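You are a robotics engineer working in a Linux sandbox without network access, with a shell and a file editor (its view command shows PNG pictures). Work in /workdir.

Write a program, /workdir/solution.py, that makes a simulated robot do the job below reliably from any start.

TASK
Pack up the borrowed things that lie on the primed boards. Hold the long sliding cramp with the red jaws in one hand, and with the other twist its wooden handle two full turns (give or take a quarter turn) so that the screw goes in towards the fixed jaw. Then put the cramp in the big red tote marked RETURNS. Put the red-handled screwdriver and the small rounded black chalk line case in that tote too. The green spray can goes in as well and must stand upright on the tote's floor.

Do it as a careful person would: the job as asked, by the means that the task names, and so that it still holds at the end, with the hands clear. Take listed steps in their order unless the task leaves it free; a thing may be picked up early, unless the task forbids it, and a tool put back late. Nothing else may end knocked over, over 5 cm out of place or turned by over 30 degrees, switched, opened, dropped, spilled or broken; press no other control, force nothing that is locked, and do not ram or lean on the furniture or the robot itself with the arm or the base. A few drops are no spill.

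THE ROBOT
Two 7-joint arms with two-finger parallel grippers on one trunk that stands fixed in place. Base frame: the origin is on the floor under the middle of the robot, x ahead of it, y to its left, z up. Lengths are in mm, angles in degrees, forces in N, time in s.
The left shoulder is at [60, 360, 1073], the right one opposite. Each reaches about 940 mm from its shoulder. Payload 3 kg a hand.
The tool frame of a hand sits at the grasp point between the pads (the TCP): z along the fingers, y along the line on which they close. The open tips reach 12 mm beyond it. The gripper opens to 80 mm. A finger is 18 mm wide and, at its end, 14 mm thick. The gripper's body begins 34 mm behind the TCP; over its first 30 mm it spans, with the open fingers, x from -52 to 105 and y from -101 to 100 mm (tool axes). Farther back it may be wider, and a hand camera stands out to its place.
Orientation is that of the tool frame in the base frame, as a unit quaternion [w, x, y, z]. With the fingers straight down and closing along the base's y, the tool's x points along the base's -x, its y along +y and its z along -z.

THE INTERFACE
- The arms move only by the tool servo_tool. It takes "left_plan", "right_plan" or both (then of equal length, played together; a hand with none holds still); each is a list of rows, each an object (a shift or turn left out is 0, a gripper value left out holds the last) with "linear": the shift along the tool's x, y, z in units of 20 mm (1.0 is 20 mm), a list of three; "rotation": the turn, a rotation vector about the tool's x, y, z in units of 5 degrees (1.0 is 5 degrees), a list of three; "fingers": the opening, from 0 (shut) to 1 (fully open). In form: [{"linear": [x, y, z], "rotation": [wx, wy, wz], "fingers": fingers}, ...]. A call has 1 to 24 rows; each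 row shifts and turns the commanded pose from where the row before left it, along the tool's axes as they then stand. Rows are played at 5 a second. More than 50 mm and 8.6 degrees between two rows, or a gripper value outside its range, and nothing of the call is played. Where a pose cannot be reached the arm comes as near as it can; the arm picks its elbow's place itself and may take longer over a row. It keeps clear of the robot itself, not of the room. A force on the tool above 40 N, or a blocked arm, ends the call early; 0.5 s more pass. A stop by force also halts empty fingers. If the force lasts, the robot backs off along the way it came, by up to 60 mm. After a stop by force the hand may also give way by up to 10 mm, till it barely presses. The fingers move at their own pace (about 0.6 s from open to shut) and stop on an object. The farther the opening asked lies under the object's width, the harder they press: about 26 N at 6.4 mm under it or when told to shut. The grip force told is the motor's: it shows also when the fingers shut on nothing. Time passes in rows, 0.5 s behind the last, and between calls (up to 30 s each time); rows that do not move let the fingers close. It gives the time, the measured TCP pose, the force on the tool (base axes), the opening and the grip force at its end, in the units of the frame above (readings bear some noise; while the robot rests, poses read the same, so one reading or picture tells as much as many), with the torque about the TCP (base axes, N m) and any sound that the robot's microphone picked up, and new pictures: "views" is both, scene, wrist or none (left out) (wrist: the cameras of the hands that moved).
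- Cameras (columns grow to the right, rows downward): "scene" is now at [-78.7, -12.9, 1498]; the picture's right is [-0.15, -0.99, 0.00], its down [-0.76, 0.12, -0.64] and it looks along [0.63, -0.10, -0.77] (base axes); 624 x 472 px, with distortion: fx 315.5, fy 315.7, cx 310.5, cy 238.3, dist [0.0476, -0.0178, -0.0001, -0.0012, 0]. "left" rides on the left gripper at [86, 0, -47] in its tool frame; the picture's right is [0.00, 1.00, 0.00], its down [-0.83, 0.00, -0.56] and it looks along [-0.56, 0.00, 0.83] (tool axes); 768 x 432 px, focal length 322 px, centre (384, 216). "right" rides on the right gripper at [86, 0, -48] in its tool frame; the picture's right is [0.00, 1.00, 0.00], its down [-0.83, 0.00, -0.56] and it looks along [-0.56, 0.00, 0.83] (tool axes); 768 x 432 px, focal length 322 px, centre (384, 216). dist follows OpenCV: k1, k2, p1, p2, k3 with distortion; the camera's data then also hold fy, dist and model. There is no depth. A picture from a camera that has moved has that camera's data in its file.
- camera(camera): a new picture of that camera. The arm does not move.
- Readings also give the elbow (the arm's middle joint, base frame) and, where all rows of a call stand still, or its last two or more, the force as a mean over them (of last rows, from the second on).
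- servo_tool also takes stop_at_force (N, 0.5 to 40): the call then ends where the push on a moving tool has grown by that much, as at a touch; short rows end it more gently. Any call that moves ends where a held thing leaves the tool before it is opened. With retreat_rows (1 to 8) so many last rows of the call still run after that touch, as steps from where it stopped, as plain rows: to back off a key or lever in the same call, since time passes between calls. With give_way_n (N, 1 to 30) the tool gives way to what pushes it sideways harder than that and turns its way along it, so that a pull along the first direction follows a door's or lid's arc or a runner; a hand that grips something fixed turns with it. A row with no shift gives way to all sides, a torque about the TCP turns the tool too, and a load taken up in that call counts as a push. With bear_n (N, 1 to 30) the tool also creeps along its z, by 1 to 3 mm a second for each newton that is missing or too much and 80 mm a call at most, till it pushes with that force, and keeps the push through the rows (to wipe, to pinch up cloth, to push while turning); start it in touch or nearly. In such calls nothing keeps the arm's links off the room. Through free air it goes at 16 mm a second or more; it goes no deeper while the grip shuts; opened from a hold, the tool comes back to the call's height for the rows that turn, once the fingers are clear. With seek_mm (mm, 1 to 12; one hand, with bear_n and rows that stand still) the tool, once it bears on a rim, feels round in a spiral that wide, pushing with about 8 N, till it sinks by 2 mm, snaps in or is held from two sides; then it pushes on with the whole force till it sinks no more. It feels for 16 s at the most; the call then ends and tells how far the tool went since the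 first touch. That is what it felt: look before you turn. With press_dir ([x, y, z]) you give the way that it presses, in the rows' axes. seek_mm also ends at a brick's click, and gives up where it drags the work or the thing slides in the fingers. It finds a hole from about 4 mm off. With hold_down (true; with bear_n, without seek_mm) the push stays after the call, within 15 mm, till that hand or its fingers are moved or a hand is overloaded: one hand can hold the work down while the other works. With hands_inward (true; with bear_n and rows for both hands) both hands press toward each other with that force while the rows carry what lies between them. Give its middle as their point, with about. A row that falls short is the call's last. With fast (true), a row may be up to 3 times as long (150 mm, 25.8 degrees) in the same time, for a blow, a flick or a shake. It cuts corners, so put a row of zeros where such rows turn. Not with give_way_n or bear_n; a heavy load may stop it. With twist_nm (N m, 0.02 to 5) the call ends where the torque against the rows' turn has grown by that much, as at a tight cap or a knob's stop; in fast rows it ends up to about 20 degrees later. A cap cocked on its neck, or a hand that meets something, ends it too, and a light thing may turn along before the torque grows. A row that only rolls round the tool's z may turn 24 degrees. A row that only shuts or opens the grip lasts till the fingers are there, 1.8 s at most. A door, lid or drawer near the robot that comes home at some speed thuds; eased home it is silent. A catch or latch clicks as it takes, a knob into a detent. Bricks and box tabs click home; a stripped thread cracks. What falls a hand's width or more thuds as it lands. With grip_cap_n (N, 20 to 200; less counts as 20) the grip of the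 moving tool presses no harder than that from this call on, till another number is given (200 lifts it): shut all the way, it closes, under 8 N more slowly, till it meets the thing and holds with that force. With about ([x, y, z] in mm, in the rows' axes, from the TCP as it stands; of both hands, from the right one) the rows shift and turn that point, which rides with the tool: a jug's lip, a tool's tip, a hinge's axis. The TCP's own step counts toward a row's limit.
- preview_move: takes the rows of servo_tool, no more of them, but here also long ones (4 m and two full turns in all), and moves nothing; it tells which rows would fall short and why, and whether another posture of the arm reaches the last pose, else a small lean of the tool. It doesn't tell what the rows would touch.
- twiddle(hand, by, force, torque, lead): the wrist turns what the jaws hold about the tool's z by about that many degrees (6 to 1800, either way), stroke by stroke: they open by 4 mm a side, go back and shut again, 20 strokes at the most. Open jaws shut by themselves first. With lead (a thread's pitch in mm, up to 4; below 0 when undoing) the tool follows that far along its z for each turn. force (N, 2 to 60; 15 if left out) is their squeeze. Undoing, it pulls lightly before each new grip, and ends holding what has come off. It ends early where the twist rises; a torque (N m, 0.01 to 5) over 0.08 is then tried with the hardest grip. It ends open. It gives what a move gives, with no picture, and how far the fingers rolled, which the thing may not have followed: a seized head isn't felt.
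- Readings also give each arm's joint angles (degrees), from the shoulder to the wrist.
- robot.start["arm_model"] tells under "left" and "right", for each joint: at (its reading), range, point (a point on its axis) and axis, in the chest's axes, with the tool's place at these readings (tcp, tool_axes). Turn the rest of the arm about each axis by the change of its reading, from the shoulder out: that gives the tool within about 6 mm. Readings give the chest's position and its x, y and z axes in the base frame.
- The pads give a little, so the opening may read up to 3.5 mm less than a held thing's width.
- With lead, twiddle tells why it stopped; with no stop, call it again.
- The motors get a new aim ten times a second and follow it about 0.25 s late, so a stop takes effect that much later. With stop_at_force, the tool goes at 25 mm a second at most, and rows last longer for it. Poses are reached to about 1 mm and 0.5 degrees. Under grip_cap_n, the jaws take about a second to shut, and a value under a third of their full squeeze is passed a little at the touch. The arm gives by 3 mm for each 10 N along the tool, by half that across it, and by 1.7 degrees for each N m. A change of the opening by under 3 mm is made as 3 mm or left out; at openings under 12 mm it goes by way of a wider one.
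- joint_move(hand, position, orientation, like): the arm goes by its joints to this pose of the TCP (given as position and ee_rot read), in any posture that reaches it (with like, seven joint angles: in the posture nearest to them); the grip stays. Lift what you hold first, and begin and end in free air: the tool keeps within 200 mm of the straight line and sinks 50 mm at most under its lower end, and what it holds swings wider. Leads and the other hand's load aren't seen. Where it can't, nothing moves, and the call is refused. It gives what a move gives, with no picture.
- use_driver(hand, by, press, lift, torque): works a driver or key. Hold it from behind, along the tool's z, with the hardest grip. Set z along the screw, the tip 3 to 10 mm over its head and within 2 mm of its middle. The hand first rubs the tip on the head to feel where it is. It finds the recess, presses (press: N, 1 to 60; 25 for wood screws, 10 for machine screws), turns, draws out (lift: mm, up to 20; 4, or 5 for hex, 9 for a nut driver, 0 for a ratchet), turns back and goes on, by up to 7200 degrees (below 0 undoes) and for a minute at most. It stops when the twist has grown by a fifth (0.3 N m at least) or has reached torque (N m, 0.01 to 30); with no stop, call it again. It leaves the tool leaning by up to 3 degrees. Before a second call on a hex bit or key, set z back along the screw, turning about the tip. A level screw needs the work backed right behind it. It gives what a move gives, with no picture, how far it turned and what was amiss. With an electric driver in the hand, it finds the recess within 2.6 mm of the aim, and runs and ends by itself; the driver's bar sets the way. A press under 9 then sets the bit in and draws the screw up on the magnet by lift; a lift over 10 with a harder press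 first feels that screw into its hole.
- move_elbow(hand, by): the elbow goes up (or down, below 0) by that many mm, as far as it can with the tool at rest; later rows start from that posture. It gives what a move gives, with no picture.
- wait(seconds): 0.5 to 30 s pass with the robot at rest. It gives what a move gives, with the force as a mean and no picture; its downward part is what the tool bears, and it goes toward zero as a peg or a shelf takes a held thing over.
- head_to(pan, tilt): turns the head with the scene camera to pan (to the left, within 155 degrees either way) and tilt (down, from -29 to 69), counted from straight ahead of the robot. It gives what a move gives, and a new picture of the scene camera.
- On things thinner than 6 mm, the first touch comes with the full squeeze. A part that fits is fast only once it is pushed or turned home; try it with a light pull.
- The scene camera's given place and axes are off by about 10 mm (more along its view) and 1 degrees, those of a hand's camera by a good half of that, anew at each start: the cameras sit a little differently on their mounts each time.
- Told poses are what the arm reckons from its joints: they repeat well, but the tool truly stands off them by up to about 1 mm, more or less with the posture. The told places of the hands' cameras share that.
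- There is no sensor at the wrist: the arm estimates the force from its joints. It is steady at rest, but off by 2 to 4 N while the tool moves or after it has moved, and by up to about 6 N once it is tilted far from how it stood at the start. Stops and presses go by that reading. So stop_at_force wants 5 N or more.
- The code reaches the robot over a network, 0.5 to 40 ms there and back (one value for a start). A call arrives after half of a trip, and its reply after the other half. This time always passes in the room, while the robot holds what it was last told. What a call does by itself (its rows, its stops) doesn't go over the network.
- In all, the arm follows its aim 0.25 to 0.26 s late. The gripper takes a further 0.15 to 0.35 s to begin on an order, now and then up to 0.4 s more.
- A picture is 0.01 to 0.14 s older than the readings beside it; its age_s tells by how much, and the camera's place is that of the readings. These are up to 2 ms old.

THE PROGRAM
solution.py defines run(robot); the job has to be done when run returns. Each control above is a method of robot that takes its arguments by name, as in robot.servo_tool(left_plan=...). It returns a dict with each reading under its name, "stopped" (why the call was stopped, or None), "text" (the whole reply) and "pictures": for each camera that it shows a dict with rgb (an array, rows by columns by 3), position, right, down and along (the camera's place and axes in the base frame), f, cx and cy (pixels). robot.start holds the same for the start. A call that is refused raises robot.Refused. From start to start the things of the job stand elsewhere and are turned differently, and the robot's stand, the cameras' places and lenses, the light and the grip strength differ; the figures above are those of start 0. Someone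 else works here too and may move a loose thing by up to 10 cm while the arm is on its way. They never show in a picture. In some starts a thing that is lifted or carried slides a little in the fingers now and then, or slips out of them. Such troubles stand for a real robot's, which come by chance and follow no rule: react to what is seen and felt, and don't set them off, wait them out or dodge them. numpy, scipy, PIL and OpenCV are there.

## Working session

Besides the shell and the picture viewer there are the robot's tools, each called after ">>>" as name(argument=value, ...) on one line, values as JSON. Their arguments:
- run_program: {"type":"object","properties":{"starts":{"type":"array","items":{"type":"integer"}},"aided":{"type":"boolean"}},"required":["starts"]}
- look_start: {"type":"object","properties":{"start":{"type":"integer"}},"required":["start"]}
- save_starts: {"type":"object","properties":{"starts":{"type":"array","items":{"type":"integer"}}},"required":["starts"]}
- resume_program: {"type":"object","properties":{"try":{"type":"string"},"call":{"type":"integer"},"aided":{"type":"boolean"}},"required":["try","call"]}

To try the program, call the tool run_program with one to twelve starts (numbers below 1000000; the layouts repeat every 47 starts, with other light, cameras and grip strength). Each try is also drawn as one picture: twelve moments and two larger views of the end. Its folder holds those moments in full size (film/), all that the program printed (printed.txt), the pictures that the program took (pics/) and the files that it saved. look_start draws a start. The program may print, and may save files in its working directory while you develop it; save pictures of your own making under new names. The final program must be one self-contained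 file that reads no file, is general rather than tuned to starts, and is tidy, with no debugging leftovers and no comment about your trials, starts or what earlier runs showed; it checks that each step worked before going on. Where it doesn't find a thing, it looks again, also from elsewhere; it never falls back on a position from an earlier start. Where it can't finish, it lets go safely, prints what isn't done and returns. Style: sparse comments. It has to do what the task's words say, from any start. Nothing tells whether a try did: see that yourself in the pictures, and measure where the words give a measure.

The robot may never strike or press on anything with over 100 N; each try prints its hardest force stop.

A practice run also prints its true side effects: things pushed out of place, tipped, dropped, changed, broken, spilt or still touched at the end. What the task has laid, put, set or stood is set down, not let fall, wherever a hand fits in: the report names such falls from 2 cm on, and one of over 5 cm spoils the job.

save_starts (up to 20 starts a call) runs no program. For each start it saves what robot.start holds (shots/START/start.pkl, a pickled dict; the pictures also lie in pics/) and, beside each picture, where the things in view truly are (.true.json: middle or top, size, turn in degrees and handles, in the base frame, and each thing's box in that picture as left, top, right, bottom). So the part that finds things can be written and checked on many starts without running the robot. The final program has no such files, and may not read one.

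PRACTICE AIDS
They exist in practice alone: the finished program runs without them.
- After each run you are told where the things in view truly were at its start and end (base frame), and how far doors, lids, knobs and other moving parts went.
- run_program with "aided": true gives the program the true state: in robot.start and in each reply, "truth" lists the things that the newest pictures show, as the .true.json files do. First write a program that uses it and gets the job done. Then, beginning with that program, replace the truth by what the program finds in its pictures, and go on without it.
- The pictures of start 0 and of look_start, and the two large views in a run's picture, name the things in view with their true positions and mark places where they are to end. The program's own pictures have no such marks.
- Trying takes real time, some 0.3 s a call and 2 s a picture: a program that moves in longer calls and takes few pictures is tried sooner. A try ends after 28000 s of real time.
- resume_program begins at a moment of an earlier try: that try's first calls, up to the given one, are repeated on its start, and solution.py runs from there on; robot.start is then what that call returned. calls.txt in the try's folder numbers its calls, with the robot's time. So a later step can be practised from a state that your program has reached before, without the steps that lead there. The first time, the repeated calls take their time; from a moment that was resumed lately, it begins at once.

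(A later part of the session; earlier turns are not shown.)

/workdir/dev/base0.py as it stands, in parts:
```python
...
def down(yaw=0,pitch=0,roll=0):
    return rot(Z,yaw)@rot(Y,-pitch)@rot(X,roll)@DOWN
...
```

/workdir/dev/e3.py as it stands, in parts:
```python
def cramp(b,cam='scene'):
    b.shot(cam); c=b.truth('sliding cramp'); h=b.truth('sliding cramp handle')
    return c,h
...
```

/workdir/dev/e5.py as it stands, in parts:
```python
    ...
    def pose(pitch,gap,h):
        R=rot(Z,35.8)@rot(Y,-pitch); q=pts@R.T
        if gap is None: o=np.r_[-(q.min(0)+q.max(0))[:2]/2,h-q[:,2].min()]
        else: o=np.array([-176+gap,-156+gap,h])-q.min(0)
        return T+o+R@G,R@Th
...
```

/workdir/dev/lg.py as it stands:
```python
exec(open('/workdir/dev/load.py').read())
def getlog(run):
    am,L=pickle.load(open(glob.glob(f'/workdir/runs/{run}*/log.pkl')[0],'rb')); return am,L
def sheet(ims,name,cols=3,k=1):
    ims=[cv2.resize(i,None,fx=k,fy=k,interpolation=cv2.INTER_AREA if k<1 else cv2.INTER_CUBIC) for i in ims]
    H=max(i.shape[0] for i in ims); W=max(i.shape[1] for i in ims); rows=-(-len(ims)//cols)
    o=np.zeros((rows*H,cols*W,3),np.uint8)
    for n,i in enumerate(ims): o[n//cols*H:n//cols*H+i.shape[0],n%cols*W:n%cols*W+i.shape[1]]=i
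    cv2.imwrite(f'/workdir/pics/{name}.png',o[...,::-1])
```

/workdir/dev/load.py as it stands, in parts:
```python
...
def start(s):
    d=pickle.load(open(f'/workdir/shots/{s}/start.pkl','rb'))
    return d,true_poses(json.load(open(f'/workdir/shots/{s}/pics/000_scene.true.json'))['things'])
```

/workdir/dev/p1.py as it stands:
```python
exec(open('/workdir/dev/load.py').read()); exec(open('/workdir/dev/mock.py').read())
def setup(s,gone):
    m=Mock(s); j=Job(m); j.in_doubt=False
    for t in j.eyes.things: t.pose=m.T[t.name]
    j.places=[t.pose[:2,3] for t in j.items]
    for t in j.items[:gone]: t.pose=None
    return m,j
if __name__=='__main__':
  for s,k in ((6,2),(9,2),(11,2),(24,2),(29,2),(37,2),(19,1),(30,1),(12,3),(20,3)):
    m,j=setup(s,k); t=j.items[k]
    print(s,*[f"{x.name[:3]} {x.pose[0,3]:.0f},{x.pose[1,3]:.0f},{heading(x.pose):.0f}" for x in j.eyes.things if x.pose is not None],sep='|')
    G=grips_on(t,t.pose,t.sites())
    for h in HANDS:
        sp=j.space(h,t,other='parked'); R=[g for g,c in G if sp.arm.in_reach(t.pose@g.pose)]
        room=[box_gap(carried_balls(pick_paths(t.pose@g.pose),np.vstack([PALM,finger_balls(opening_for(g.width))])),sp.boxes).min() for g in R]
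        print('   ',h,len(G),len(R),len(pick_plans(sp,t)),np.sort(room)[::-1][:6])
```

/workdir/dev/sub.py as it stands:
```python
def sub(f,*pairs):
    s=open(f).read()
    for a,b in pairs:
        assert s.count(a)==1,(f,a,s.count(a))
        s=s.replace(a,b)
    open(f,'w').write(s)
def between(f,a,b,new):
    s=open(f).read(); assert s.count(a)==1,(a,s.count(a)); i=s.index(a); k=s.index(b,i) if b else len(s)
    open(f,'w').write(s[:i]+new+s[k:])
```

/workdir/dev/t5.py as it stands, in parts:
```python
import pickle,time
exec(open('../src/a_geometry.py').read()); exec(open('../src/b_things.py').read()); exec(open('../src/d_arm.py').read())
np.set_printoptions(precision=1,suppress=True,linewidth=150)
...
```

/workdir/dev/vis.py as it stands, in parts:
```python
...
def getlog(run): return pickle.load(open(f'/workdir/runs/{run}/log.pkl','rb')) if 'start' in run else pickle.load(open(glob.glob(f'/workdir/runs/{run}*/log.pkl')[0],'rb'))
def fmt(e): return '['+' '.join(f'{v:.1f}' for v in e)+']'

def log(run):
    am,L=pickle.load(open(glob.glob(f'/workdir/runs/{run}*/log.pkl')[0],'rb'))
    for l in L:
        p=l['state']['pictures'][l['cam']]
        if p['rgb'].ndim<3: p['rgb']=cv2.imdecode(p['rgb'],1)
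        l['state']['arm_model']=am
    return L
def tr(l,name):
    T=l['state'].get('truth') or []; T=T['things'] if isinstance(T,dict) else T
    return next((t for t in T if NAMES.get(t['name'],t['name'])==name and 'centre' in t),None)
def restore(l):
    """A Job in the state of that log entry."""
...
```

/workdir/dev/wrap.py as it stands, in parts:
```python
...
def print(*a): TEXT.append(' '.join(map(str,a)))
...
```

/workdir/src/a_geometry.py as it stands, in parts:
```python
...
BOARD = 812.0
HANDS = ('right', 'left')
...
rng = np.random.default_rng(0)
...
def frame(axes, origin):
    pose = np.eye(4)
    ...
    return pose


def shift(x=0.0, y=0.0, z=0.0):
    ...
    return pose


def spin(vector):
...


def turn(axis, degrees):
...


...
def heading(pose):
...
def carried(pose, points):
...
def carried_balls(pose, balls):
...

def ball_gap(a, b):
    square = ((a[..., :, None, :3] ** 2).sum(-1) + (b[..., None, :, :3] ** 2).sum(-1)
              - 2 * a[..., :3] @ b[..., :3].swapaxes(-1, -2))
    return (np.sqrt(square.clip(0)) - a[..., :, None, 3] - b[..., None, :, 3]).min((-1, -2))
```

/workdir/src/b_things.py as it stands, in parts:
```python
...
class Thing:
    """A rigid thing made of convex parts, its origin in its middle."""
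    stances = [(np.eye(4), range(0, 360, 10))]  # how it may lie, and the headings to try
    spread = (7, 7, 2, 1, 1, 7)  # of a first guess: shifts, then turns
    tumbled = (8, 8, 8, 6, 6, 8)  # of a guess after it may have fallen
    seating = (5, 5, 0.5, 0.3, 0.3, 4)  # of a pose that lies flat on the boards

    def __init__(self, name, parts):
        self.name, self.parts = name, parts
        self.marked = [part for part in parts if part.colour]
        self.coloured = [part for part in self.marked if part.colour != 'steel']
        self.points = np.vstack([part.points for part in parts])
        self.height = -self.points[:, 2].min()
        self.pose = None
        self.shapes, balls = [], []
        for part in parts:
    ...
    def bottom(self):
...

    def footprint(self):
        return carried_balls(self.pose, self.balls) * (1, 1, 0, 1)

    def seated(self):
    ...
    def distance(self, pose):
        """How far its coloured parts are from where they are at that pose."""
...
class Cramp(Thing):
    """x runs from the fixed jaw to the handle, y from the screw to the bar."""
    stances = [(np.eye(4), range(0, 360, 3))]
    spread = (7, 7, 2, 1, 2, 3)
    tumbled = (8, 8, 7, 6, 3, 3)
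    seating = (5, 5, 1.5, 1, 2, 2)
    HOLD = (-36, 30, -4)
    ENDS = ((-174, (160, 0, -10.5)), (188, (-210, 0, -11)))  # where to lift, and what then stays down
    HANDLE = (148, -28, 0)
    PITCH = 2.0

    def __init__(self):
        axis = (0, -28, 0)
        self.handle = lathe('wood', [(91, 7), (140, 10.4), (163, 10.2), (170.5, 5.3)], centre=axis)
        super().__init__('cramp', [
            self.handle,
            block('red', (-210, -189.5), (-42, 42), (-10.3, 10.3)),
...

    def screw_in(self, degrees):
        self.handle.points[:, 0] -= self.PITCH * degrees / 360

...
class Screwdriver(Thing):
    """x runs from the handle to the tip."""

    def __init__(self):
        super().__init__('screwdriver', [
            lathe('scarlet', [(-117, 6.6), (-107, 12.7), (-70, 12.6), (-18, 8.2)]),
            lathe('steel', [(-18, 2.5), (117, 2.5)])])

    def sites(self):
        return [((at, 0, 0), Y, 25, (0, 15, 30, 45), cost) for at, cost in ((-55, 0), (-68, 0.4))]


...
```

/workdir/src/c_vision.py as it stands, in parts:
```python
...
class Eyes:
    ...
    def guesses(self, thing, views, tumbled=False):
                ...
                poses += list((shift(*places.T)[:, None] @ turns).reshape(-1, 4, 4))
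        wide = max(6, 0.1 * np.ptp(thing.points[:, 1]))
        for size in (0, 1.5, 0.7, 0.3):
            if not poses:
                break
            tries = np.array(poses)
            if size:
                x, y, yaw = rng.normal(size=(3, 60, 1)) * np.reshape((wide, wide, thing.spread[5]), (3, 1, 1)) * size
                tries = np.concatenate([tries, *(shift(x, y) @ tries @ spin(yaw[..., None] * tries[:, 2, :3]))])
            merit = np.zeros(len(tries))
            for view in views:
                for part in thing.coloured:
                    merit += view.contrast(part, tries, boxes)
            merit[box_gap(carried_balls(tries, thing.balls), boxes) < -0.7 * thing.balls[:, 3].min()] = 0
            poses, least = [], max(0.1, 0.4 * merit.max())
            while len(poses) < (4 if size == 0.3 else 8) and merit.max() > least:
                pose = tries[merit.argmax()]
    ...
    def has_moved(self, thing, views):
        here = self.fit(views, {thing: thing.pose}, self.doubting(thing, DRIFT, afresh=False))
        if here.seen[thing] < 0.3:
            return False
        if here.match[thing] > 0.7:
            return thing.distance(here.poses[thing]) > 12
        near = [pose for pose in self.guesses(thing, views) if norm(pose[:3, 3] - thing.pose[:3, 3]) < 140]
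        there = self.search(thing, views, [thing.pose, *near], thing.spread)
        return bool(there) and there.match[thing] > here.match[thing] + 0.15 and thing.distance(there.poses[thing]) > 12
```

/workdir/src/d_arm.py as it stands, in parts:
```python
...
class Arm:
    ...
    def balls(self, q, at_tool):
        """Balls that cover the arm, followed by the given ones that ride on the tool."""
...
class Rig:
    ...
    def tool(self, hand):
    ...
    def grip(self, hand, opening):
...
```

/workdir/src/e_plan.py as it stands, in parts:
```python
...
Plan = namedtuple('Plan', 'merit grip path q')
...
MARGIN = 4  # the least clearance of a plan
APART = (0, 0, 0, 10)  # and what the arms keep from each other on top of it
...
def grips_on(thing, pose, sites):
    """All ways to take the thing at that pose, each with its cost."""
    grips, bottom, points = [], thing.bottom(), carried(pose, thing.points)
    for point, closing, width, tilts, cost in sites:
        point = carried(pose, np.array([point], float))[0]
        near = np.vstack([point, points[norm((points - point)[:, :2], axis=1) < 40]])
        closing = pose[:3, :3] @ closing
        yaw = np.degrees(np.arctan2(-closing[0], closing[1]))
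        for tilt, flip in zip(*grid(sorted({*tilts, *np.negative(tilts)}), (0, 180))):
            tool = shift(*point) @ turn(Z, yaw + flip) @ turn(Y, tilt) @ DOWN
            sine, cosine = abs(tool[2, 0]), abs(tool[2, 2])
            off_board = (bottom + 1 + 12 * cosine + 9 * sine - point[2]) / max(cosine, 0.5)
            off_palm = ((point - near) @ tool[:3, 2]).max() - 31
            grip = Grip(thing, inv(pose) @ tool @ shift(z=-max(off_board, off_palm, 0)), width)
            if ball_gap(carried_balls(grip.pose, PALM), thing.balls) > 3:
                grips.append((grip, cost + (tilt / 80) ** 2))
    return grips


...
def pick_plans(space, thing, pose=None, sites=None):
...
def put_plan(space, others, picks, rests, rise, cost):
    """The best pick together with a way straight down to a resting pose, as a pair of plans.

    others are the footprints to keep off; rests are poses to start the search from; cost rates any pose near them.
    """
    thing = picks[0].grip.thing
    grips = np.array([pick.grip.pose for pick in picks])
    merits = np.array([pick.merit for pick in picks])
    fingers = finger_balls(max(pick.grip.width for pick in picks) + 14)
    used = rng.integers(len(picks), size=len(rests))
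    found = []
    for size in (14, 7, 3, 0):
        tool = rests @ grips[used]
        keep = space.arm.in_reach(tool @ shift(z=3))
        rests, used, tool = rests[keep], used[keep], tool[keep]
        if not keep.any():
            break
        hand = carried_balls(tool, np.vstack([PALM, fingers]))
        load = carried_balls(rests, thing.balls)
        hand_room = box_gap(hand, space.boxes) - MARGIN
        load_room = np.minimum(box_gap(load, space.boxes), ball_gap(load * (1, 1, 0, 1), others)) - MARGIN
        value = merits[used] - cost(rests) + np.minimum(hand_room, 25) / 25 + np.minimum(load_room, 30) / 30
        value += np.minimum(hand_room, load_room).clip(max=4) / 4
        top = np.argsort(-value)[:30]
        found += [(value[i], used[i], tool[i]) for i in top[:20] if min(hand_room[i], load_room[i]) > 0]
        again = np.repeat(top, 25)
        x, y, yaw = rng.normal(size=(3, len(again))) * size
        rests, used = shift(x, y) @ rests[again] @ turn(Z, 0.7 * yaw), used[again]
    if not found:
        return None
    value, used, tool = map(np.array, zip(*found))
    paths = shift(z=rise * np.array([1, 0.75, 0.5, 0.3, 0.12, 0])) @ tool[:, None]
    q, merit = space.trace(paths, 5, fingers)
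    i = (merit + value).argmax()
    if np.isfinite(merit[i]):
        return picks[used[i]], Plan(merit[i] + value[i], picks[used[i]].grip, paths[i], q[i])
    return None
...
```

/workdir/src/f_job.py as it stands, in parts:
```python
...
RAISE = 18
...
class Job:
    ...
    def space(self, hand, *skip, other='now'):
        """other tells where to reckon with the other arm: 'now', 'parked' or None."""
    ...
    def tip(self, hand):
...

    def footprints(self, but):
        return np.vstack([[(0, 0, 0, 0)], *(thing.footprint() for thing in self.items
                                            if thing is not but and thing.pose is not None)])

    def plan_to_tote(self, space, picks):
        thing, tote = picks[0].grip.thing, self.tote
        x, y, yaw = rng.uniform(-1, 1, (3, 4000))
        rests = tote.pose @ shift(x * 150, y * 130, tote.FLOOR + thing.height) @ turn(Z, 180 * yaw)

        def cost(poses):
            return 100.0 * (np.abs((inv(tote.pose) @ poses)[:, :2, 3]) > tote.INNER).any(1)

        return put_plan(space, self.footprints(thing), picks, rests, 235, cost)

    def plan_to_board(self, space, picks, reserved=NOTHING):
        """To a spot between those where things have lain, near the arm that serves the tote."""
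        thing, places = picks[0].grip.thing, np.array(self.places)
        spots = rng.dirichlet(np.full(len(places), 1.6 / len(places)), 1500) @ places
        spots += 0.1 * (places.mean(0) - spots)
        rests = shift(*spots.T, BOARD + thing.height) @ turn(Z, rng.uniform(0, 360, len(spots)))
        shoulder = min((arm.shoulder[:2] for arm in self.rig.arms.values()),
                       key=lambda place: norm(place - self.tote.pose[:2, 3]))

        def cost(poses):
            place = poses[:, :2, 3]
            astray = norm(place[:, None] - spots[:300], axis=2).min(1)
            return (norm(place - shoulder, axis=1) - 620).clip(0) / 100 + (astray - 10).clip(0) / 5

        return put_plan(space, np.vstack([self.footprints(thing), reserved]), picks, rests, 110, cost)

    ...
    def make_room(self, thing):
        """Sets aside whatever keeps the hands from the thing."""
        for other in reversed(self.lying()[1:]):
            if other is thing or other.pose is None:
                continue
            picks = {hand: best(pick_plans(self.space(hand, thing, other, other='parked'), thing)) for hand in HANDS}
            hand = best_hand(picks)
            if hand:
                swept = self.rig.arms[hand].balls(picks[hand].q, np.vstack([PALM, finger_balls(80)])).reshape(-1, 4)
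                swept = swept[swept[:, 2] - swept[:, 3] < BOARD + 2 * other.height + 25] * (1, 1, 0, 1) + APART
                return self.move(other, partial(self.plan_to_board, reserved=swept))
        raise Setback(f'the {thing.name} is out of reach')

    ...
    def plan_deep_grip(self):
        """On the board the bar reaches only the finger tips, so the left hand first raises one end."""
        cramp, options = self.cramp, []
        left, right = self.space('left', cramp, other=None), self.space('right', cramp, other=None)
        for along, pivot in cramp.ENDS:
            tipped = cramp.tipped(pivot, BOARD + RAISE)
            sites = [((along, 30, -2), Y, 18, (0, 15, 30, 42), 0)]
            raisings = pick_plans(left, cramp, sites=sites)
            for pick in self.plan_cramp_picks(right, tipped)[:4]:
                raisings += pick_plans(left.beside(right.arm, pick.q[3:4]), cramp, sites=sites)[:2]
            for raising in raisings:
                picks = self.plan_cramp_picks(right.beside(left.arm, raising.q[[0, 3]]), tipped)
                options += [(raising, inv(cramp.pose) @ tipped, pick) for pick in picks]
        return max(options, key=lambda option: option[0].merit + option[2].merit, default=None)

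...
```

```bash
cd /workdir; cat dev/p2.py dev/p3.py dev/vis.py dev/show.py; ls runs | tail -30; cat dev/mock.py 2>/dev/null
```

```text
exec(open('/workdir/dev/vis.py').read())
c=Cramp()
for th in range(-60,61,2):
    for p in np.arange(0,35,.5):
        P=carried(turn(Z,th)@turn(Y,-p),c.points); e=np.ptp(P,axis=0)
        if e[0]<=352 and e[1]<=312: print((th,float(p)),end=' '); break
print()
L=log('021_start72'); i=[i for i,l in enumerate(L) if l['tag']=='release'][0]
j,N=restore(L[i+1]); t=N['screwdriver']; tote=j.tote; print(inv(tote.pose)@j.cramp.pose)
import collections
for h in HANDS:
    sp=j.space(h,t,other='parked'); picks=pick_plans(sp,t); print(h,len(picks))
    G=np.array([g.pose for g,_ in grips_on(t,t.pose,t.sites())])
    x,y,yaw=rng.uniform(-1,1,(3,150000)); rests=tote.pose@shift(x*150,y*130,tote.FLOOR+t.height)@turn(Z,180*yaw)
    lr=np.concatenate([np.minimum(box_gap(load,tote.boxes()),ball_gap(load*(1,1,0,1),j.cramp.footprint())) for load in np.array_split(carried_balls(rests,t.balls),50)]); rests=rests[lr>4]; print('load ok',len(rests))
    for k,g in enumerate(G):
        tool=rests@g; hr=box_gap(carried_balls(tool,np.vstack([PALM,finger_balls(39)])),sp.boxes); ok=hr>4; n=0
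        if ok.any():
            T=tool[ok][:60]; q,m=sp.trace(shift(z=235*np.array([1,.75,.5,.3,.12,0]))@T[:,None],5,finger_balls(39)); n=np.isfinite(m).mean()
        print('  ',g[0,3].round(),g[:3,2].round(2),g[0,0].round(),'picked' if any(np.allclose(p.grip.pose,g) for p in picks) else '',ok.sum(),hr.max().round(),round(n,2))
exec(open('/workdir/dev/vis.py').read())
for run in ('021_start77','021_start84','021_start72','021_start63'):
    L=log(run); i=[i for i,l in enumerate(L) if l['tag']=='measure_cramp'][5]
    j,N=restore(L[i+1]); g=j.held['right'] or restore(L[i])[0].held['right']; g=g._replace(thing=j.cramp); j.held['right']=g; sp=j.space('right',other='parked'); arm=sp.arm
    print(run,j.tote.pose[:3,3],g.pose[:3,3],g.pose[:3,2]*100,g.pose[0,0].round())
    paths=cramp_rests(j.tote,j.cramp)@g.pose
    for path in paths:
        goals=np.repeat(path[None],5,0); q=np.zeros((5,8,7)); miss=np.zeros((5,8))
        q[:,4],miss[:,4]=arm.ik(goals[:,4],arm.seeds(path[None,4]),26,True)
        for k in (5,6,7,3,2,1,0): q[:,k],miss[:,k]=arm.ik(goals[:,k],q[:,k-np.sign(k-4)],5)
        sl=np.minimum(q-arm.low,arm.high-q); c=sp.clearance(q,finger_balls(32),True)
        print('  reach',arm.in_reach(path).all(),'miss',miss.max(1),'slack',sl.min((1,2)),sl.min(1).argmin(1),'room',c.min(1),c.argmin(1),'hand',box_gap(carried_balls(path,PALM),sp.boxes).min().round())
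exec(open('/workdir/dev/lg.py').read())
class FakeRobot:
    class Refused(Exception): pass
    def __init__(s,st): s.start=st
def world(st):
    rig=Rig(FakeRobot(st)); things=[Tote(),Cramp(),Screwdriver(),ChalkLine(),Can()]
    return rig,things,Eyes(rig,things)
def draw(view,things,poses=None,k=1):
    im=cv2.resize((view.rgb-6).clip(0,255).astype(np.uint8),None,fx=k,fy=k,interpolation=cv2.INTER_CUBIC); eye=view.eye()
    L=[(t.marked,(poses or {}).get(t,t.pose)) for t in things]
    if view.fingers is not None: L.append((PADS,view.fingers))
    for parts,P in L:
        if P is None: continue
        for part in parts:
            pts,n=view.outline(part,P,eye)
            if not len(pts): continue
            px,ok=view.project(carried(P,pts))
            for u in px[ok]: cv2.circle(im,tuple(np.round((u+.5)*k-.5).astype(int)),0 if k<2 else 1,(0,255,255),-1)
    return im
def err(t,P,T):
    d=(P[:3,3]-T[:3,3]); a=np.degrees(np.arctan2(P[1,0],P[0,0])-np.arctan2(T[1,0],T[0,0]))
    m={'tote':180,'chalk line':180,'spray can':1e-9}.get(t.name,360)
    return np.r_[d,(a+m/2)%m-m/2]
def truth_of(st):
    T=st['truth']; T=T['things'] if isinstance(T,dict) else T
    return true_poses(T)
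def runs(pat): return [(r.split('/')[-1],int(r.split('start')[-1])) for r in sorted(glob.glob(f'/workdir/runs/{pat}*'))]
def getlog(run): return pickle.load(open(f'/workdir/runs/{run}/log.pkl','rb')) if 'start' in run else pickle.load(open(glob.glob(f'/workdir/runs/{run}*/log.pkl')[0],'rb'))
def fmt(e): return '['+' '.join(f'{v:.1f}' for v in e)+']'

def log(run):
    am,L=pickle.load(open(glob.glob(f'/workdir/runs/{run}*/log.pkl')[0],'rb'))
    for l in L:
        p=l['state']['pictures'][l['cam']]
        if p['rgb'].ndim<3: p['rgb']=cv2.imdecode(p['rgb'],1)
        l['state']['arm_model']=am
    return L
def tr(l,name):
    T=l['state'].get('truth') or []; T=T['things'] if isinstance(T,dict) else T
    return next((t for t in T if NAMES.get(t['name'],t['name'])==name and 'centre' in t),None)
def restore(l):
    """A Job in the state of that log entry."""
    j=Job(FakeRobot(l['state'])); N={t.name:t for t in j.eyes.things}
    for n,t in N.items(): t.pose=l['poses'][n]
    for n,c in j.eyes.cameras.items(): c.pose,c.white=l['cams'][n]
    j.eyes.covariance=l['cov'].copy(); j.packed=[N[n] for n in l['packed']]
    W={'cramp':18,'screwdriver':25,'chalk line':40,'spray can':56}
    j.held={h:g and Grip(N[g[0]],g[1],W[g[0]]) for h,g in l['held'].items()}
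    j.places=[t.pose[:2,3] for t in j.items if t.pose is not None and t not in j.packed]; j.in_doubt=False
    return j,N
def viewof(j,l):
    j.rig.state.update(l['state']); j.rig.call=lambda *a,**k:None; return j.eyes.view(l['cam'])
def rgb(l): return l['state']['pictures'][l['cam']]['rgb']
exec(open('/workdir/dev/vis.py').read())
L=log(sys.argv[1]); ims=[]
for i in map(int,sys.argv[3:]):
    l=L[i]; j,N=restore(l); v=viewof(j,l); j.follow_hands(); ims.append(draw(v,list(N.values()),None,2)); print(i,l['cam'],l['tag'],l['state']['t'],l['state']['right_width'],l['state']['left_width'])
sheet(ims,'f',int(sys.argv[2]),min(1,1.25/int(sys.argv[2])))
018_start48
018_start49
018_start50
018_start54
018_start55
018_start56
018_start61
018_start63
018_start65
018_start68
018_start71
019_start47
019_start48
019_start49
019_start50
019_start54
019_start55
019_start56
019_start61
019_start63
019_start65
020_start70
021_start47
021_start53
021_start58
021_start63
021_start72
021_start75
021_start77
021_start84
"""Kinematic stand-in: mock.py START [extra files]; runs solution-like source with true poses."""
class Mock:
    class Refused(Exception): pass
    def __init__(s,n):
        s.start,s.T=start(n); s.st=dict(s.start); s.arms={h:Arm(s.start,h) for h in HANDS}; s.q={h:np.array(s.start[f'{h}_joint angles']) for h in HANDS}
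        s.w={h:80.1 for h in HANDS}; s.att={h:None for h in HANDS}; s.t=0; s.worst=0; s.trace=[]
        s.things={t.name:t for t in (Tote(),Cramp(),Screwdriver(),ChalkLine(),Can())}
        s.start.update(s.reply())
    def tool(s,h): return s.arms[h].fk(s.q[h])[0][0]
    def reply(s):
        r=dict(t=s.t,stopped=None,text='',pictures=s.start['pictures'])
        for h in HANDS[::-1]:
            T=s.tool(h); r.update({f'{h}_position':T[:3,3].tolist(),f'{h}_ee_rot':np.roll(Rotation.from_matrix(T[:3,:3]).as_quat(),1).tolist(),f'{h}_width':s.w[h],f'{h}_joint angles':s.q[h].tolist(),f'{h}_contact_force':[0,0,0],f'{h}_ft_torque':[0,0,0],f'{h}_grip_force':0})
            if s.att[h]: s.T[s.att[h][0]]=T@s.att[h][1]
        back={v:k for k,v in NAMES.items()}
        r['truth']=[dict(name=back[n],centre=P[:3,3].tolist(),yaw=heading(P)-(90 if n=='tote' else 0),tilt=0) for n,P in s.T.items()]
        return r
    def camera(s,camera): return s.reply()
    def wait(s,seconds): return s.reply()
    def head_to(s,**k): return s.reply()
    def preview_move(s,**k): return s.reply()
    def joint_move(s,hand,position,orientation,like): s.q[hand]=np.array(like); s.t+=2; return s.reply()
    def servo_tool(s,left_plan=None,right_plan=None,**k):
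        for h,rows in (('left',left_plan),('right',right_plan)):
            if not rows: continue
            assert len(rows)<=24; T=s.tool(h); s.t+=.5+.2*len(rows)
            for r in rows:
                l,w=np.multiply(r.get('linear',[0,0,0]),20),np.multiply(r.get('rotation',[0,0,0]),5); assert norm(l)<=50 and norm(w)<=8.6
                T=T@shift(*l)@spin(w); q,m=s.arms[h].ik(T[None],s.q[h][None],6); s.q[h]=q[0]
                if m[0]>3: s.worst=max(s.worst,m[0])
                if 'fingers' in r:
                    assert 0<=r['fingers']<=1
                    s.w[h]=80*r['fingers']
                    if r['fingers']: s.att[h]=None
                    else:
                        for n,P in s.T.items():
                            t=s.things[n]; t.pose=P
                            if n!='tote' and box_gap(np.r_[T[:3,3],5][None],t.boxes())<0:
                                s.w[h]={'cramp':18,'screwdriver':24,'chalk line':40 if abs(T[:3,1]@P[:3,1])>.7 else 69,'spray can':55}[n]
                                if not(h=='left' and s.att['right']): s.att[h]=(n,inv(T)@P)
        return s.reply()
def true_eyes(m):
    def locate(self,things,views,tumbled):
        for t in things: t.pose=m.T[t.name].copy()
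    Eyes.locate=locate; Eyes.follow=lambda *a:True; Eyes.has_moved=lambda *a:False
    Eyes.view=lambda self,name:name; Eyes.guesses=lambda self,t,v:[m.T[t.name]]
```

```bash
cd /workdir; rm -rf src_bak3; cp -r src src_bak3; cat > /tmp/e.py <<'E'
exec(open('/workdir/dev/sub.py').read())
sub('src/a_geometry.py',
("""def ball_gap(a, b):""","""def turned_on_the_spot(poses, degrees):
    return poses @ spin(degrees[..., None] * poses[..., 2, :3])


def gap_from_above(balls, others):
    \"\"\"Least distance that the balls keep from the others as they come straight down.\"\"\"
    offset = balls[..., :, None, :3] - others[:, :3]
    offset[..., 2] = (offset[..., 2] - balls[..., :, None, 3]).clip(0)
    return (norm(offset, axis=-1) - balls[..., :, None, 3] - others[:, 3]).min((-1, -2))


def ball_gap(a, b):"""))
sub('src/b_things.py',
("""    seating = (5, 5, 0.5, 0.3, 0.3, 4)  # of a pose that lies flat on the boards
""","""    seating = (5, 5, 0.5, 0.3, 0.3, 4)  # of a pose that lies flat on the boards
    pitches = (0,)  # at which it may be laid in the tote
"""),
("""    def footprint(self):
        return carried_balls(self.pose, self.balls) * (1, 1, 0, 1)
""","""    def ground(self, point):
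        \"\"\"The height of what it lies on, below a point of its own.\"\"\"
        if self.pose[2, 2] < 0.99:
            return self.bottom()
        return carried(self.pose, np.array([[*point[:2], -self.height]]))[0, 2]
"""),
("""    ENDS = ((-174, (160, 0, -10.5)), (188, (-210, 0, -11)))  # where to lift, and what then stays down
""","""    ENDS = ((-189.5, (160, 0, -10.5)), (204, (-210, 0, -11)))  # of the bare bar, with what stays down if it is lifted
"""),
("""    def screw_in(self, degrees):""","""    def end_sites(self, end):
        return [((end - np.sign(end) * inset, 30, -2), Y, 18, tilts, 0)
                for inset, tilts in ((16, (0, 15)), (21, (30,)), (26, (42,)))]

    def screw_in(self, degrees):"""),
('''    """x runs from the handle to the tip."""
''','''    """x runs from the handle to the tip."""
    pitches = (0, 0, 7, 13)
'''))
sub('src/c_vision.py',
("tries = np.concatenate([tries, *(shift(x, y) @ tries @ spin(yaw[..., None] * tries[:, 2, :3]))])","tries = np.concatenate([tries, *(shift(x, y) @ turned_on_the_spot(tries, yaw))])"),
("return thing.distance(here.poses[thing]) > 12","return thing.distance(here.poses[thing]) > 25"),
("thing.distance(there.poses[thing]) > 12","thing.distance(there.poses[thing]) > 25"))
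sub('src/e_plan.py',
("""    grips, bottom, points = [], thing.bottom(), carried(pose, thing.points)
    for point, closing, width, tilts, cost in sites:
        point = carried(pose, np.array([point], float))[0]
""","""    grips, points = [], carried(pose, thing.points)
    for point, closing, width, tilts, cost in sites:
        ground, point = thing.ground(point), carried(pose, np.array([point], float))[0]
"""),
("(bottom + 1 + 12 * cosine","(ground + 1 + 12 * cosine"),
("others are the footprints to keep off;","others are the balls to keep off;"),
("ball_gap(load * (1, 1, 0, 1), others)) - MARGIN","gap_from_above(load, others)) - MARGIN"),
("""        top = np.argsort(-value)[:30]
        found += [(value[i], used[i], tool[i]) for i in top[:20] if min(hand_room[i], load_room[i]) > 0]
        again = np.repeat(top, 25)
        x, y, yaw = rng.normal(size=(3, len(again))) * size
        rests, used = shift(x, y) @ rests[again] @ turn(Z, 0.7 * yaw), used[again]
""","""        order = np.argsort(-value)
        kinds = np.c_[used, rests[:, :2, 3] // 80, rests[:, :2, 0] // 0.5]
        top = order[np.sort(np.unique(kinds[order], axis=0, return_index=True)[1])][:80]
        found += [(value[i], used[i], tool[i]) for i in top[:50] if size < 14 and min(hand_room[i], load_room[i]) > 0]
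        again = np.repeat(top, 20)
        x, y, yaw = rng.normal(size=(3, len(again))) * size
        rests, used = shift(x, y) @ turned_on_the_spot(rests[again], 0.7 * yaw), used[again]
"""))
sub('src/f_job.py',
("""    def footprints(self, but):
        return np.vstack([[(0, 0, 0, 0)], *(thing.footprint() for thing in self.items
                                            if thing is not but and thing.pose is not None)])
""","""    def others(self, but):
        return np.vstack([[(0, 0, 0, 0)], *(carried_balls(thing.pose, thing.balls) for thing in self.items
                                            if thing is not but and thing.pose is not None)])
"""),
("""        rests = tote.pose @ shift(x * 150, y * 130, tote.FLOOR + thing.height) @ turn(Z, 180 * yaw)

        def cost(poses):
            return 100.0 * (np.abs((inv(tote.pose) @ poses)[:, :2, 3]) > tote.INNER).any(1)

        return put_plan(space, self.footprints(thing), picks, rests, 235, cost)
""","""        pitched = turn(Y, np.negative(thing.pitches))
        pitched = shift(z=tote.FLOOR - carried(pitched, thing.points)[..., 2].min(1)) @ pitched
        rests = tote.pose @ shift(x * 150, y * 130) @ turn(Z, 180 * yaw) @ rng.choice(pitched, len(x))

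        def cost(poses):
            outside = (np.abs((inv(tote.pose) @ poses)[:, :2, 3]) > tote.INNER).any(1)
            return 100.0 * outside + 3 * poses[:, 2, 0]

        return put_plan(space, self.others(thing), picks, rests, 235, cost)
"""),
("np.vstack([self.footprints(thing), reserved])","np.vstack([self.others(thing), reserved])"),
("""swept = swept[swept[:, 2] - swept[:, 3] < BOARD + 2 * other.height + 25] * (1, 1, 0, 1) + APART""","""swept = swept[swept[:, 2] - swept[:, 3] < BOARD + 2 * other.height + 25] + APART"""),
("""        for along, pivot in cramp.ENDS:
            tipped = cramp.tipped(pivot, BOARD + RAISE)
            sites = [((along, 30, -2), Y, 18, (0, 15, 30, 42), 0)]
""","""        for end, pivot in cramp.ENDS:
            tipped, sites = cramp.tipped(pivot, cramp.ground(cramp.HOLD) + RAISE), cramp.end_sites(end)
"""))
E
python /tmp/e.py && ./mk.sh; cat dev/load.py dev/lg.py; grep -n "put\|Setb" runs/021_start72/log.txt | head -20
```

```text
1532 solution.py
import pickle,time,json,glob,sys
for f in sorted(glob.glob('/workdir/src/[a-f]_*.py')): exec(compile(open(f).read(),f,'exec'))
np.set_printoptions(precision=1,suppress=True,linewidth=170)
NAMES={'sliding cramp':'cramp','screwdriver':'screwdriver','black chalk line':'chalk line','primer spray can':'spray can','returns tote':'tote'}
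def true_poses(T):
    out={}
    for t in T:
        n=NAMES.get(t['name'])
        if n: out[n]=shift(*t['centre'])@turn(Z,t['yaw']+(90 if n=='tote' else 0))
    return out
def start(s):
    d=pickle.load(open(f'/workdir/shots/{s}/start.pkl','rb'))
    return d,true_poses(json.load(open(f'/workdir/shots/{s}/pics/000_scene.true.json'))['things'])
exec(open('/workdir/dev/load.py').read())
def getlog(run):
    am,L=pickle.load(open(glob.glob(f'/workdir/runs/{run}*/log.pkl')[0],'rb')); return am,L
def sheet(ims,name,cols=3,k=1):
    ims=[cv2.resize(i,None,fx=k,fy=k,interpolation=cv2.INTER_AREA if k<1 else cv2.INTER_CUBIC) for i in ims]
    H=max(i.shape[0] for i in ims); W=max(i.shape[1] for i in ims); rows=-(-len(ims)//cols)
    o=np.zeros((rows*H,cols*W,3),np.uint8)
    for n,i in enumerate(ims): o[n//cols*H:n//cols*H+i.shape[0],n%cols*W:n%cols*W+i.shape[1]]=i
    cv2.imwrite(f'/workdir/pics/{name}.png',o[...,::-1])
19:254 put right 5.9 [665 144 825]
27:297 put right 5.8 [661 148 825]
35:341 put right 5.9 [656 151 825]
43:388 put right 5.8 [649 160 825]
51:428 put right 5.8 [647 159 825]
59:467 put right 5.8 [663 147 825]
67:513 put right 5.8 [665 149 825]
75:559 put right 5.8 [653 157 825]
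83:602 put right 5.8 [568 119 825]
91:646 put right 5.8 [632 173 825]
99:693 put right 5.8 [567 131 825]
107:737 put right 5.8 [571 111 825]
115:785 put right 5.8 [580 100 825]
122:824 put right 5.8 [578 100 825]
130:Setback: the chalk line slipped out of the fingers.
135:944 put left 5.2 [605 183 830]
142:997 put right 5.7 [773 -349 833]
149:1057 put right 7.0 [681 -182 968]
```

```bash
cd /workdir; export OMP_NUM_THREADS=1 OPENBLAS_NUM_THREADS=1; sed -i 's/cramp.tipped(pivot, cramp.ground(cramp.HOLD) + RAISE)/cramp.tipped(pivot, BOARD + RAISE)/' src/f_job.py; cat > dev/p4.py <<'E'
exec(open('/workdir/dev/vis.py').read())
for run in ('021_start72','021_start77','021_start58','021_start63','021_start53'):
    L=log(run); I=[i for i,l in enumerate(L) if 'cramp' in l['packed'] and 'screwdriver' not in l['packed'] and l['tag']=='close_on']
    j,N=restore(L[I[0]]); t=N['screwdriver']; rel=inv(j.tote.pose)@j.cramp.pose
    print(run,j.tote.pose[:3,3],round(heading(j.tote.pose)),'cramp',rel[:3,3],round(heading(rel)),round(heading(j.cramp.pose)),rel[2,0].round(2),'drv',t.pose[:2,3],round(heading(t.pose)))
    for h in HANDS:
        sp=j.space(h,t,other='parked'); picks=pick_plans(sp,t); t0=time.time()
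        if picks:
            R=[j.plan_to_tote(sp,picks) for _ in range(4)]
            print('  ',h,len(picks),[r and (round(r[1].merit,1),round(np.degrees(np.arcsin((r[1].path[-1]@inv(r[1].grip.pose))[2,0])))) for r in R],round((time.time()-t0)/4,1))
E
python dev/p4.py
```

```text
021_start72 [ 730.  -260.4  912.7] 180 cramp [-18.9  -3.  -44.2] -144 35 0.21 drv [582.5 191.8] -73
   right 10 [(np.float64(3.9), 13), (np.float64(4.0), 13), (np.float64(3.9), 7), (np.float64(4.1), 13)] 6.5
   left 17 [None, None, None, None] 2.1
021_start77 [ 729.1 -260.2  911.1] 180 cramp [-15.    1.6 -42.1] -145 35 0.21 drv [725.3 145.3] 177
021_start58 [ 679.5 -309.9  913.1] 180 cramp [-16.5   0.6 -42.4] -144 36 0.23 drv [689.8  99.5] 90
   right 12 [(np.float64(2.9), 13), (np.float64(3.0), 13), None, None] 7.9
   left 12 [None, None, None, None] 3.0
021_start63 [ 680.2 -211.4  912.7] 180 cramp [ 17.9   1.9 -42.2] 36 -144 0.2 drv [717.4 285.4] 161
   left 2 [None, None, None, None] 2.2
021_start53 [ 681.2 -214.1  912.6] -1 cramp [-16.4  -0.9 -40.9] -144 -145 0.2 drv [563.5 165.5] -96
   right 4 [(np.float64(4.9), 7), (np.float64(4.8), 7), (np.float64(4.9), 7), (np.float64(4.9), 7)] 6.4
   left 11 [None, None, None, None] 2.4
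```

```bash
cd /workdir; export OMP_NUM_THREADS=1 OPENBLAS_NUM_THREADS=1; cat > dev/p5.py <<'E'
exec(open('/workdir/dev/p1.py').read().split("if __name__")[0])
import collections
D=collections.defaultdict(list)
for s in range(47):
    st,T=start(s); D[(int(round(T['tote'][0,3],-1)),int(round(T['tote'][1,3],-1)),int(round(heading(T['tote'])%180)))].append(s)
for k in sorted(D): print(k,D[k])
E
python dev/p5.py
```

```text
(680, -510, 0) [27]
(680, -310, 0) [10, 11]
(680, -260, 0) [1, 4, 12, 14, 18, 19, 20, 33]
(680, -210, 0) [0, 2, 3, 5, 6, 7, 8, 9, 16, 22, 23, 24, 26, 32, 35, 38, 39, 42, 43, 45, 46]
(680, -160, 0) [15, 21, 37, 41]
(680, -110, 0) [13, 31, 34, 36]
(680, -10, 0) [28]
(730, -260, 0) [25, 30, 44]
(730, -210, 0) [29, 40]
(730, -160, 0) [17]
```

```bash
cd /workdir; export OMP_NUM_THREADS=1 OPENBLAS_NUM_THREADS=1; cat > dev/p6.py <<'E'
exec(open('/workdir/dev/p1.py').read().split("if __name__")[0])
REL=shift(-17,0,-42.5)@turn(Z,35.8)@turn(Y,-12)
for s in map(int,sys.argv[1:]):
  for half in (0,180):
    m,j=setup(s,4); tote=j.tote; tote.pose=shift(*tote.pose[:3,3]); j.cramp.pose=tote.pose@turn(Z,half)@REL
    t=j.items[1]; t.pose=shift(600,100,825); sp=j.space('right',t,other='parked'); out=[]
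    G=grips_on(t,t.pose,t.sites()[:1])
    for g,c in G:
        if abs(g.pose[0,2])>.6: continue
        r=j.plan_to_tote(sp,[Plan(0,g,None,None)])
        out.append(f"{g.pose[0,0]:+.0f}/{np.degrees(np.arcsin(g.pose[0,2])):.0f}:"+(f"{r[1].merit:.1f}p{np.degrees(np.arcsin((r[1].path[-1]@inv(g.pose))[2,0])):.0f}" if r else '-'))
    print(s,tote.pose[:2,3],half,*out,flush=True)
E
python dev/p6.py 25 29 17 27 > /tmp/a.txt & python dev/p6.py 10 0 13 28 > /tmp/b.txt; wait; cat /tmp/a.txt /tmp/b.txt
```

```text
25 [ 730. -260.] 0 -1/30:- -1/15:- +1/-15:2.6p0 -1/0:1.5p7 +1/0:2.3p0 -1/-15:2.0p13 +1/15:- -1/-30:2.3p13 +1/30:-
25 [ 730. -260.] 180 -1/30:- -1/15:- +1/-15:1.2p13 -1/0:1.3p13 +1/0:1.6p13 -1/-15:1.9p13 +1/15:- -1/-30:0.9p13 +1/30:-
29 [ 730. -210.] 0 -1/30:- -1/15:- +1/-15:2.4p0 -1/0:1.5p7 +1/0:2.6p0 -1/-15:2.6p13 +1/15:- -1/-30:2.6p13 +1/30:-
29 [ 730. -210.] 180 -1/30:- -1/15:- +1/-15:2.4p13 -1/0:- +1/0:1.7p13 -1/-15:1.9p13 +1/15:1.6p-0 -1/-30:- +1/30:-
17 [ 730. -160.] 0 -1/30:- -1/15:- +1/-15:1.5p0 -1/0:- +1/0:2.1p0 -1/-15:1.6p7 +1/15:- -1/-30:1.8p13 +1/30:-
17 [ 730. -160.] 180 -1/30:- -1/15:- +1/-15:- -1/0:- +1/0:- -1/-15:1.7p13 +1/15:- -1/-30:1.3p13 +1/30:-
27 [ 680. -510.] 0 -1/30:- -1/15:- +1/-15:2.9p0 -1/0:1.6p13 +1/0:3.0p0 -1/-15:2.2p7 +1/15:- -1/-30:2.7p13 +1/30:-
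27 [ 680. -510.] 180 -1/30:- -1/15:- +1/-15:1.9p7 -1/0:1.0p13 +1/0:0.9p13 -1/-15:2.0p13 +1/15:- -1/-30:- +1/30:-
10 [ 680. -310.] 0 -1/30:- -1/15:- +1/-15:2.7p0 -1/0:1.6p13 +1/0:2.9p0 -1/-15:2.0p0 +1/15:1.2p-0 -1/-30:2.6p13 +1/30:-
10 [ 680. -310.] 180 -1/30:- -1/15:- +1/-15:- -1/0:- +1/0:2.2p7 -1/-15:1.8p13 +1/15:- -1/-30:0.8p13 +1/30:-
0 [ 680. -210.] 0 -1/30:- -1/15:- +1/-15:2.3p7 -1/0:1.5p7 +1/0:2.7p0 -1/-15:2.5p0 +1/15:- -1/-30:2.6p13 +1/30:-
0 [ 680. -210.] 180 -1/30:- -1/15:- +1/-15:2.6p13 -1/0:1.1p13 +1/0:2.3p7 -1/-15:2.0p13 +1/15:1.6p-0 -1/-30:- +1/30:-
13 [ 680. -110.] 0 -1/30:- -1/15:- +1/-15:2.7p-0 -1/0:1.7p7 +1/0:2.5p0 -1/-15:2.5p0 +1/15:0.8p-0 -1/-30:2.3p7 +1/30:-
13 [ 680. -110.] 180 -1/30:- -1/15:- +1/-15:1.4p13 -1/0:1.0p13 +1/0:2.0p7 -1/-15:2.2p13 +1/15:- -1/-30:1.0p13 +1/30:-
28 [680. -10.] 0 -1/30:- -1/15:- +1/-15:2.6p0 -1/0:1.5p13 +1/0:1.1p0 -1/-15:2.2p7 +1/15:- -1/-30:2.8p13 +1/30:-
28 [680. -10.] 180 -1/30:- -1/15:- +1/-15:2.3p7 -1/0:- +1/0:- -1/-15:2.2p13 +1/15:1.6p-0 -1/-30:- +1/30:-
```

```bash
cd /workdir; export OMP_NUM_THREADS=1 OPENBLAS_NUM_THREADS=1; cat > dev/p7.py <<'E'
exec(open('/workdir/dev/vis.py').read())
for run in sorted(glob.glob('/workdir/runs/0[12][1789]_*/log.pkl'))+sorted(glob.glob('/workdir/runs/02[02-9]_*/log.pkl')):
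    run=run.split('/')[-2]
    if sys.argv[1:] and not any(a in run for a in sys.argv[1:]): continue
    try: am,L=getlog(run)
    except Exception as e: continue
    out=[]
    for i,l in enumerate(L):
        if 'held' not in l: break
        for h,g in l['held'].items():
            if not g or l['cam']!=h: continue
            x=tr(l,g[0])
            if not x: continue
            s=l['state']; tool=frame(Rotation.from_quat(np.roll(s[f'{h}_ee_rot'],-1)).as_matrix().T,s[f'{h}_position']); P=tool@inv(g[1])
            e=np.array(x['centre'])-P[:3,3]; tilt=np.degrees(np.arccos(min(1,P[2,2])))
            if norm(e)>4 or abs(tilt-x['tilt'])>3: out.append(f"#{i}{l['tag'][:4]} {g[0][:3]} {fmt(e)} t{tilt:.0f}/{x['tilt']} w{s[h+'_width']:.0f}")
    print(run,*out[:9],sep='\n   ')
E
python dev/p7.py
```

```text
017_start47
   #78put scr [-1.0 -0.4 -3.7] t0/23 w24
   #94surv cha [-0.5 -0.9 -100.5] t0/0 w0
   #97surv cha [-0.6 -1.0 -100.5] t0/0 w0
017_start48
   #23put scr [0.2 0.4 -2.4] t0/23 w23
   #25surv scr [1.6 -3.3 14.9] t0/28 w24
   #29put scr [2.3 -2.5 15.1] t0/28 w24
017_start53
017_start57
   #23put scr [1.7 0.1 0.3] t0/22 w24
   #27surv scr [-28.5 -1.9 59.9] t0/54 w24
   #31surv scr [-28.6 -2.2 60.0] t0/54 w24
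   #35surv scr [-28.5 -2.1 59.8] t0/54 w24
   #39surv scr [-28.6 -2.8 59.6] t0/54 w24
   #43surv scr [-28.2 -2.7 59.5] t0/54 w24
   #47surv scr [-28.7 -2.9 59.6] t0/54 w24
   #51surv scr [-28.3 -2.7 59.6] t0/54 w24
   #55surv scr [-28.5 -2.8 59.4] t0/54 w24
017_start63
   #82put scr [-1.4 0.4 -6.7] t0/23 w24
   #87put scr [2.0 1.3 -1.3] t1/23 w24
017_start70
   #14meas cra [-2.1 3.4 0.5] t45/44 w18
   #18lay_ cra [-3.8 -1.7 4.0] t30/30 w18
   #20surv cra [-3.8 -2.7 4.0] t30/30 w18
   #24lay_ cra [-3.4 -2.4 4.3] t30/30 w18
   #29put scr [0.9 0.7 -11.2] t0/23 w24
   #31surv scr [0.5 0.9 -11.1] t0/23 w24
   #35surv scr [0.8 1.2 -10.4] t0/23 w24
   #39put scr [0.3 0.8 -11.6] t0/23 w24
021_start47
   #23put scr [2.2 2.6 0.1] t0/23 w24
   #67put cha [-1.9 4.5 -1.6] t0/90 w45
   #81put spr [-0.9 -0.4 -27.5] t0/2 w52
   #83surv spr [-0.4 -1.6 -29.0] t0/3 w52
   #87put spr [-0.5 -2.0 -29.1] t0/2 w52
   #89surv spr [-0.7 -1.8 -28.3] t0/3 w52
   #93put spr [-0.1 -1.1 -28.2] t0/2 w52
   #95surv spr [0.1 -1.8 -29.3] t0/1 w52
   #99put spr [-0.7 -2.0 -29.3] t0/2 w52
021_start53
   #26put scr [1.1 -0.0 -0.4] t0/22 w23
021_start58
   #17lay_ cra [1.0 0.3 -3.9] t30/31 w18
   #37put scr [-1.4 0.6 -0.7] t0/22 w24
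   #43put scr [0.7 -0.2 -0.9] t0/22 w24
   #63put scr [0.0 0.0 -0.9] t0/23 w24
   #69put scr [-0.8 -1.2 -1.1] t0/22 w24
   #75put scr [0.2 -0.3 -0.0] t1/23 w24
021_start63
   #26put scr [2.5 -1.6 -0.5] t0/23 w24
   #32put scr [-3.6 -1.1 -6.1] t0/23 w24
021_start72
   #26put scr [-0.3 0.2 -0.6] t0/23 w23
   #32put scr [0.7 1.0 -4.6] t0/22 w23
   #38put scr [-0.2 -0.9 -0.9] t0/22 w23
   #44put scr [-0.3 -0.6 0.4] t0/23 w23
   #50put scr [-0.6 -0.9 0.8] t1/23 w23
   #56put scr [-0.1 -0.9 1.7] t0/23 w23
   #62put scr [-0.2 0.2 -6.7] t0/23 w23
   #68put scr [0.1 -0.6 -2.1] t0/22 w23
   #74put scr [-0.0 -0.1 -0.5] t0/23 w23
021_start75
   #123put scr [-1.0 -0.4 -0.6] t0/22 w23
021_start77
   #49put scr [-0.3 0.2 6.0] t0/23 w24
   #55put scr [-0.6 -0.8 -1.0] t0/23 w24
   #61put scr [-0.9 -0.6 -1.2] t0/23 w24
   #67put scr [-1.5 -1.6 -1.9] t0/23 w24
   #73put scr [-0.4 0.2 -1.0] t1/24 w24
   #79put scr [-0.2 -0.1 0.1] t0/23 w24
   #85put scr [-1.3 0.5 0.6] t1/23 w24
   #91put scr [-0.5 0.4 -0.4] t0/23 w24
   #97put scr [-0.1 -1.5 0.9] t1/23 w24
021_start84
   #109meas cra [3.2 -1.7 -5.5] t30/28 w18
   #121put scr [-0.5 -0.0 -3.1] t0/23 w24
   #158put spr [-1.2 -3.3 0.6] t0/5 w54
```

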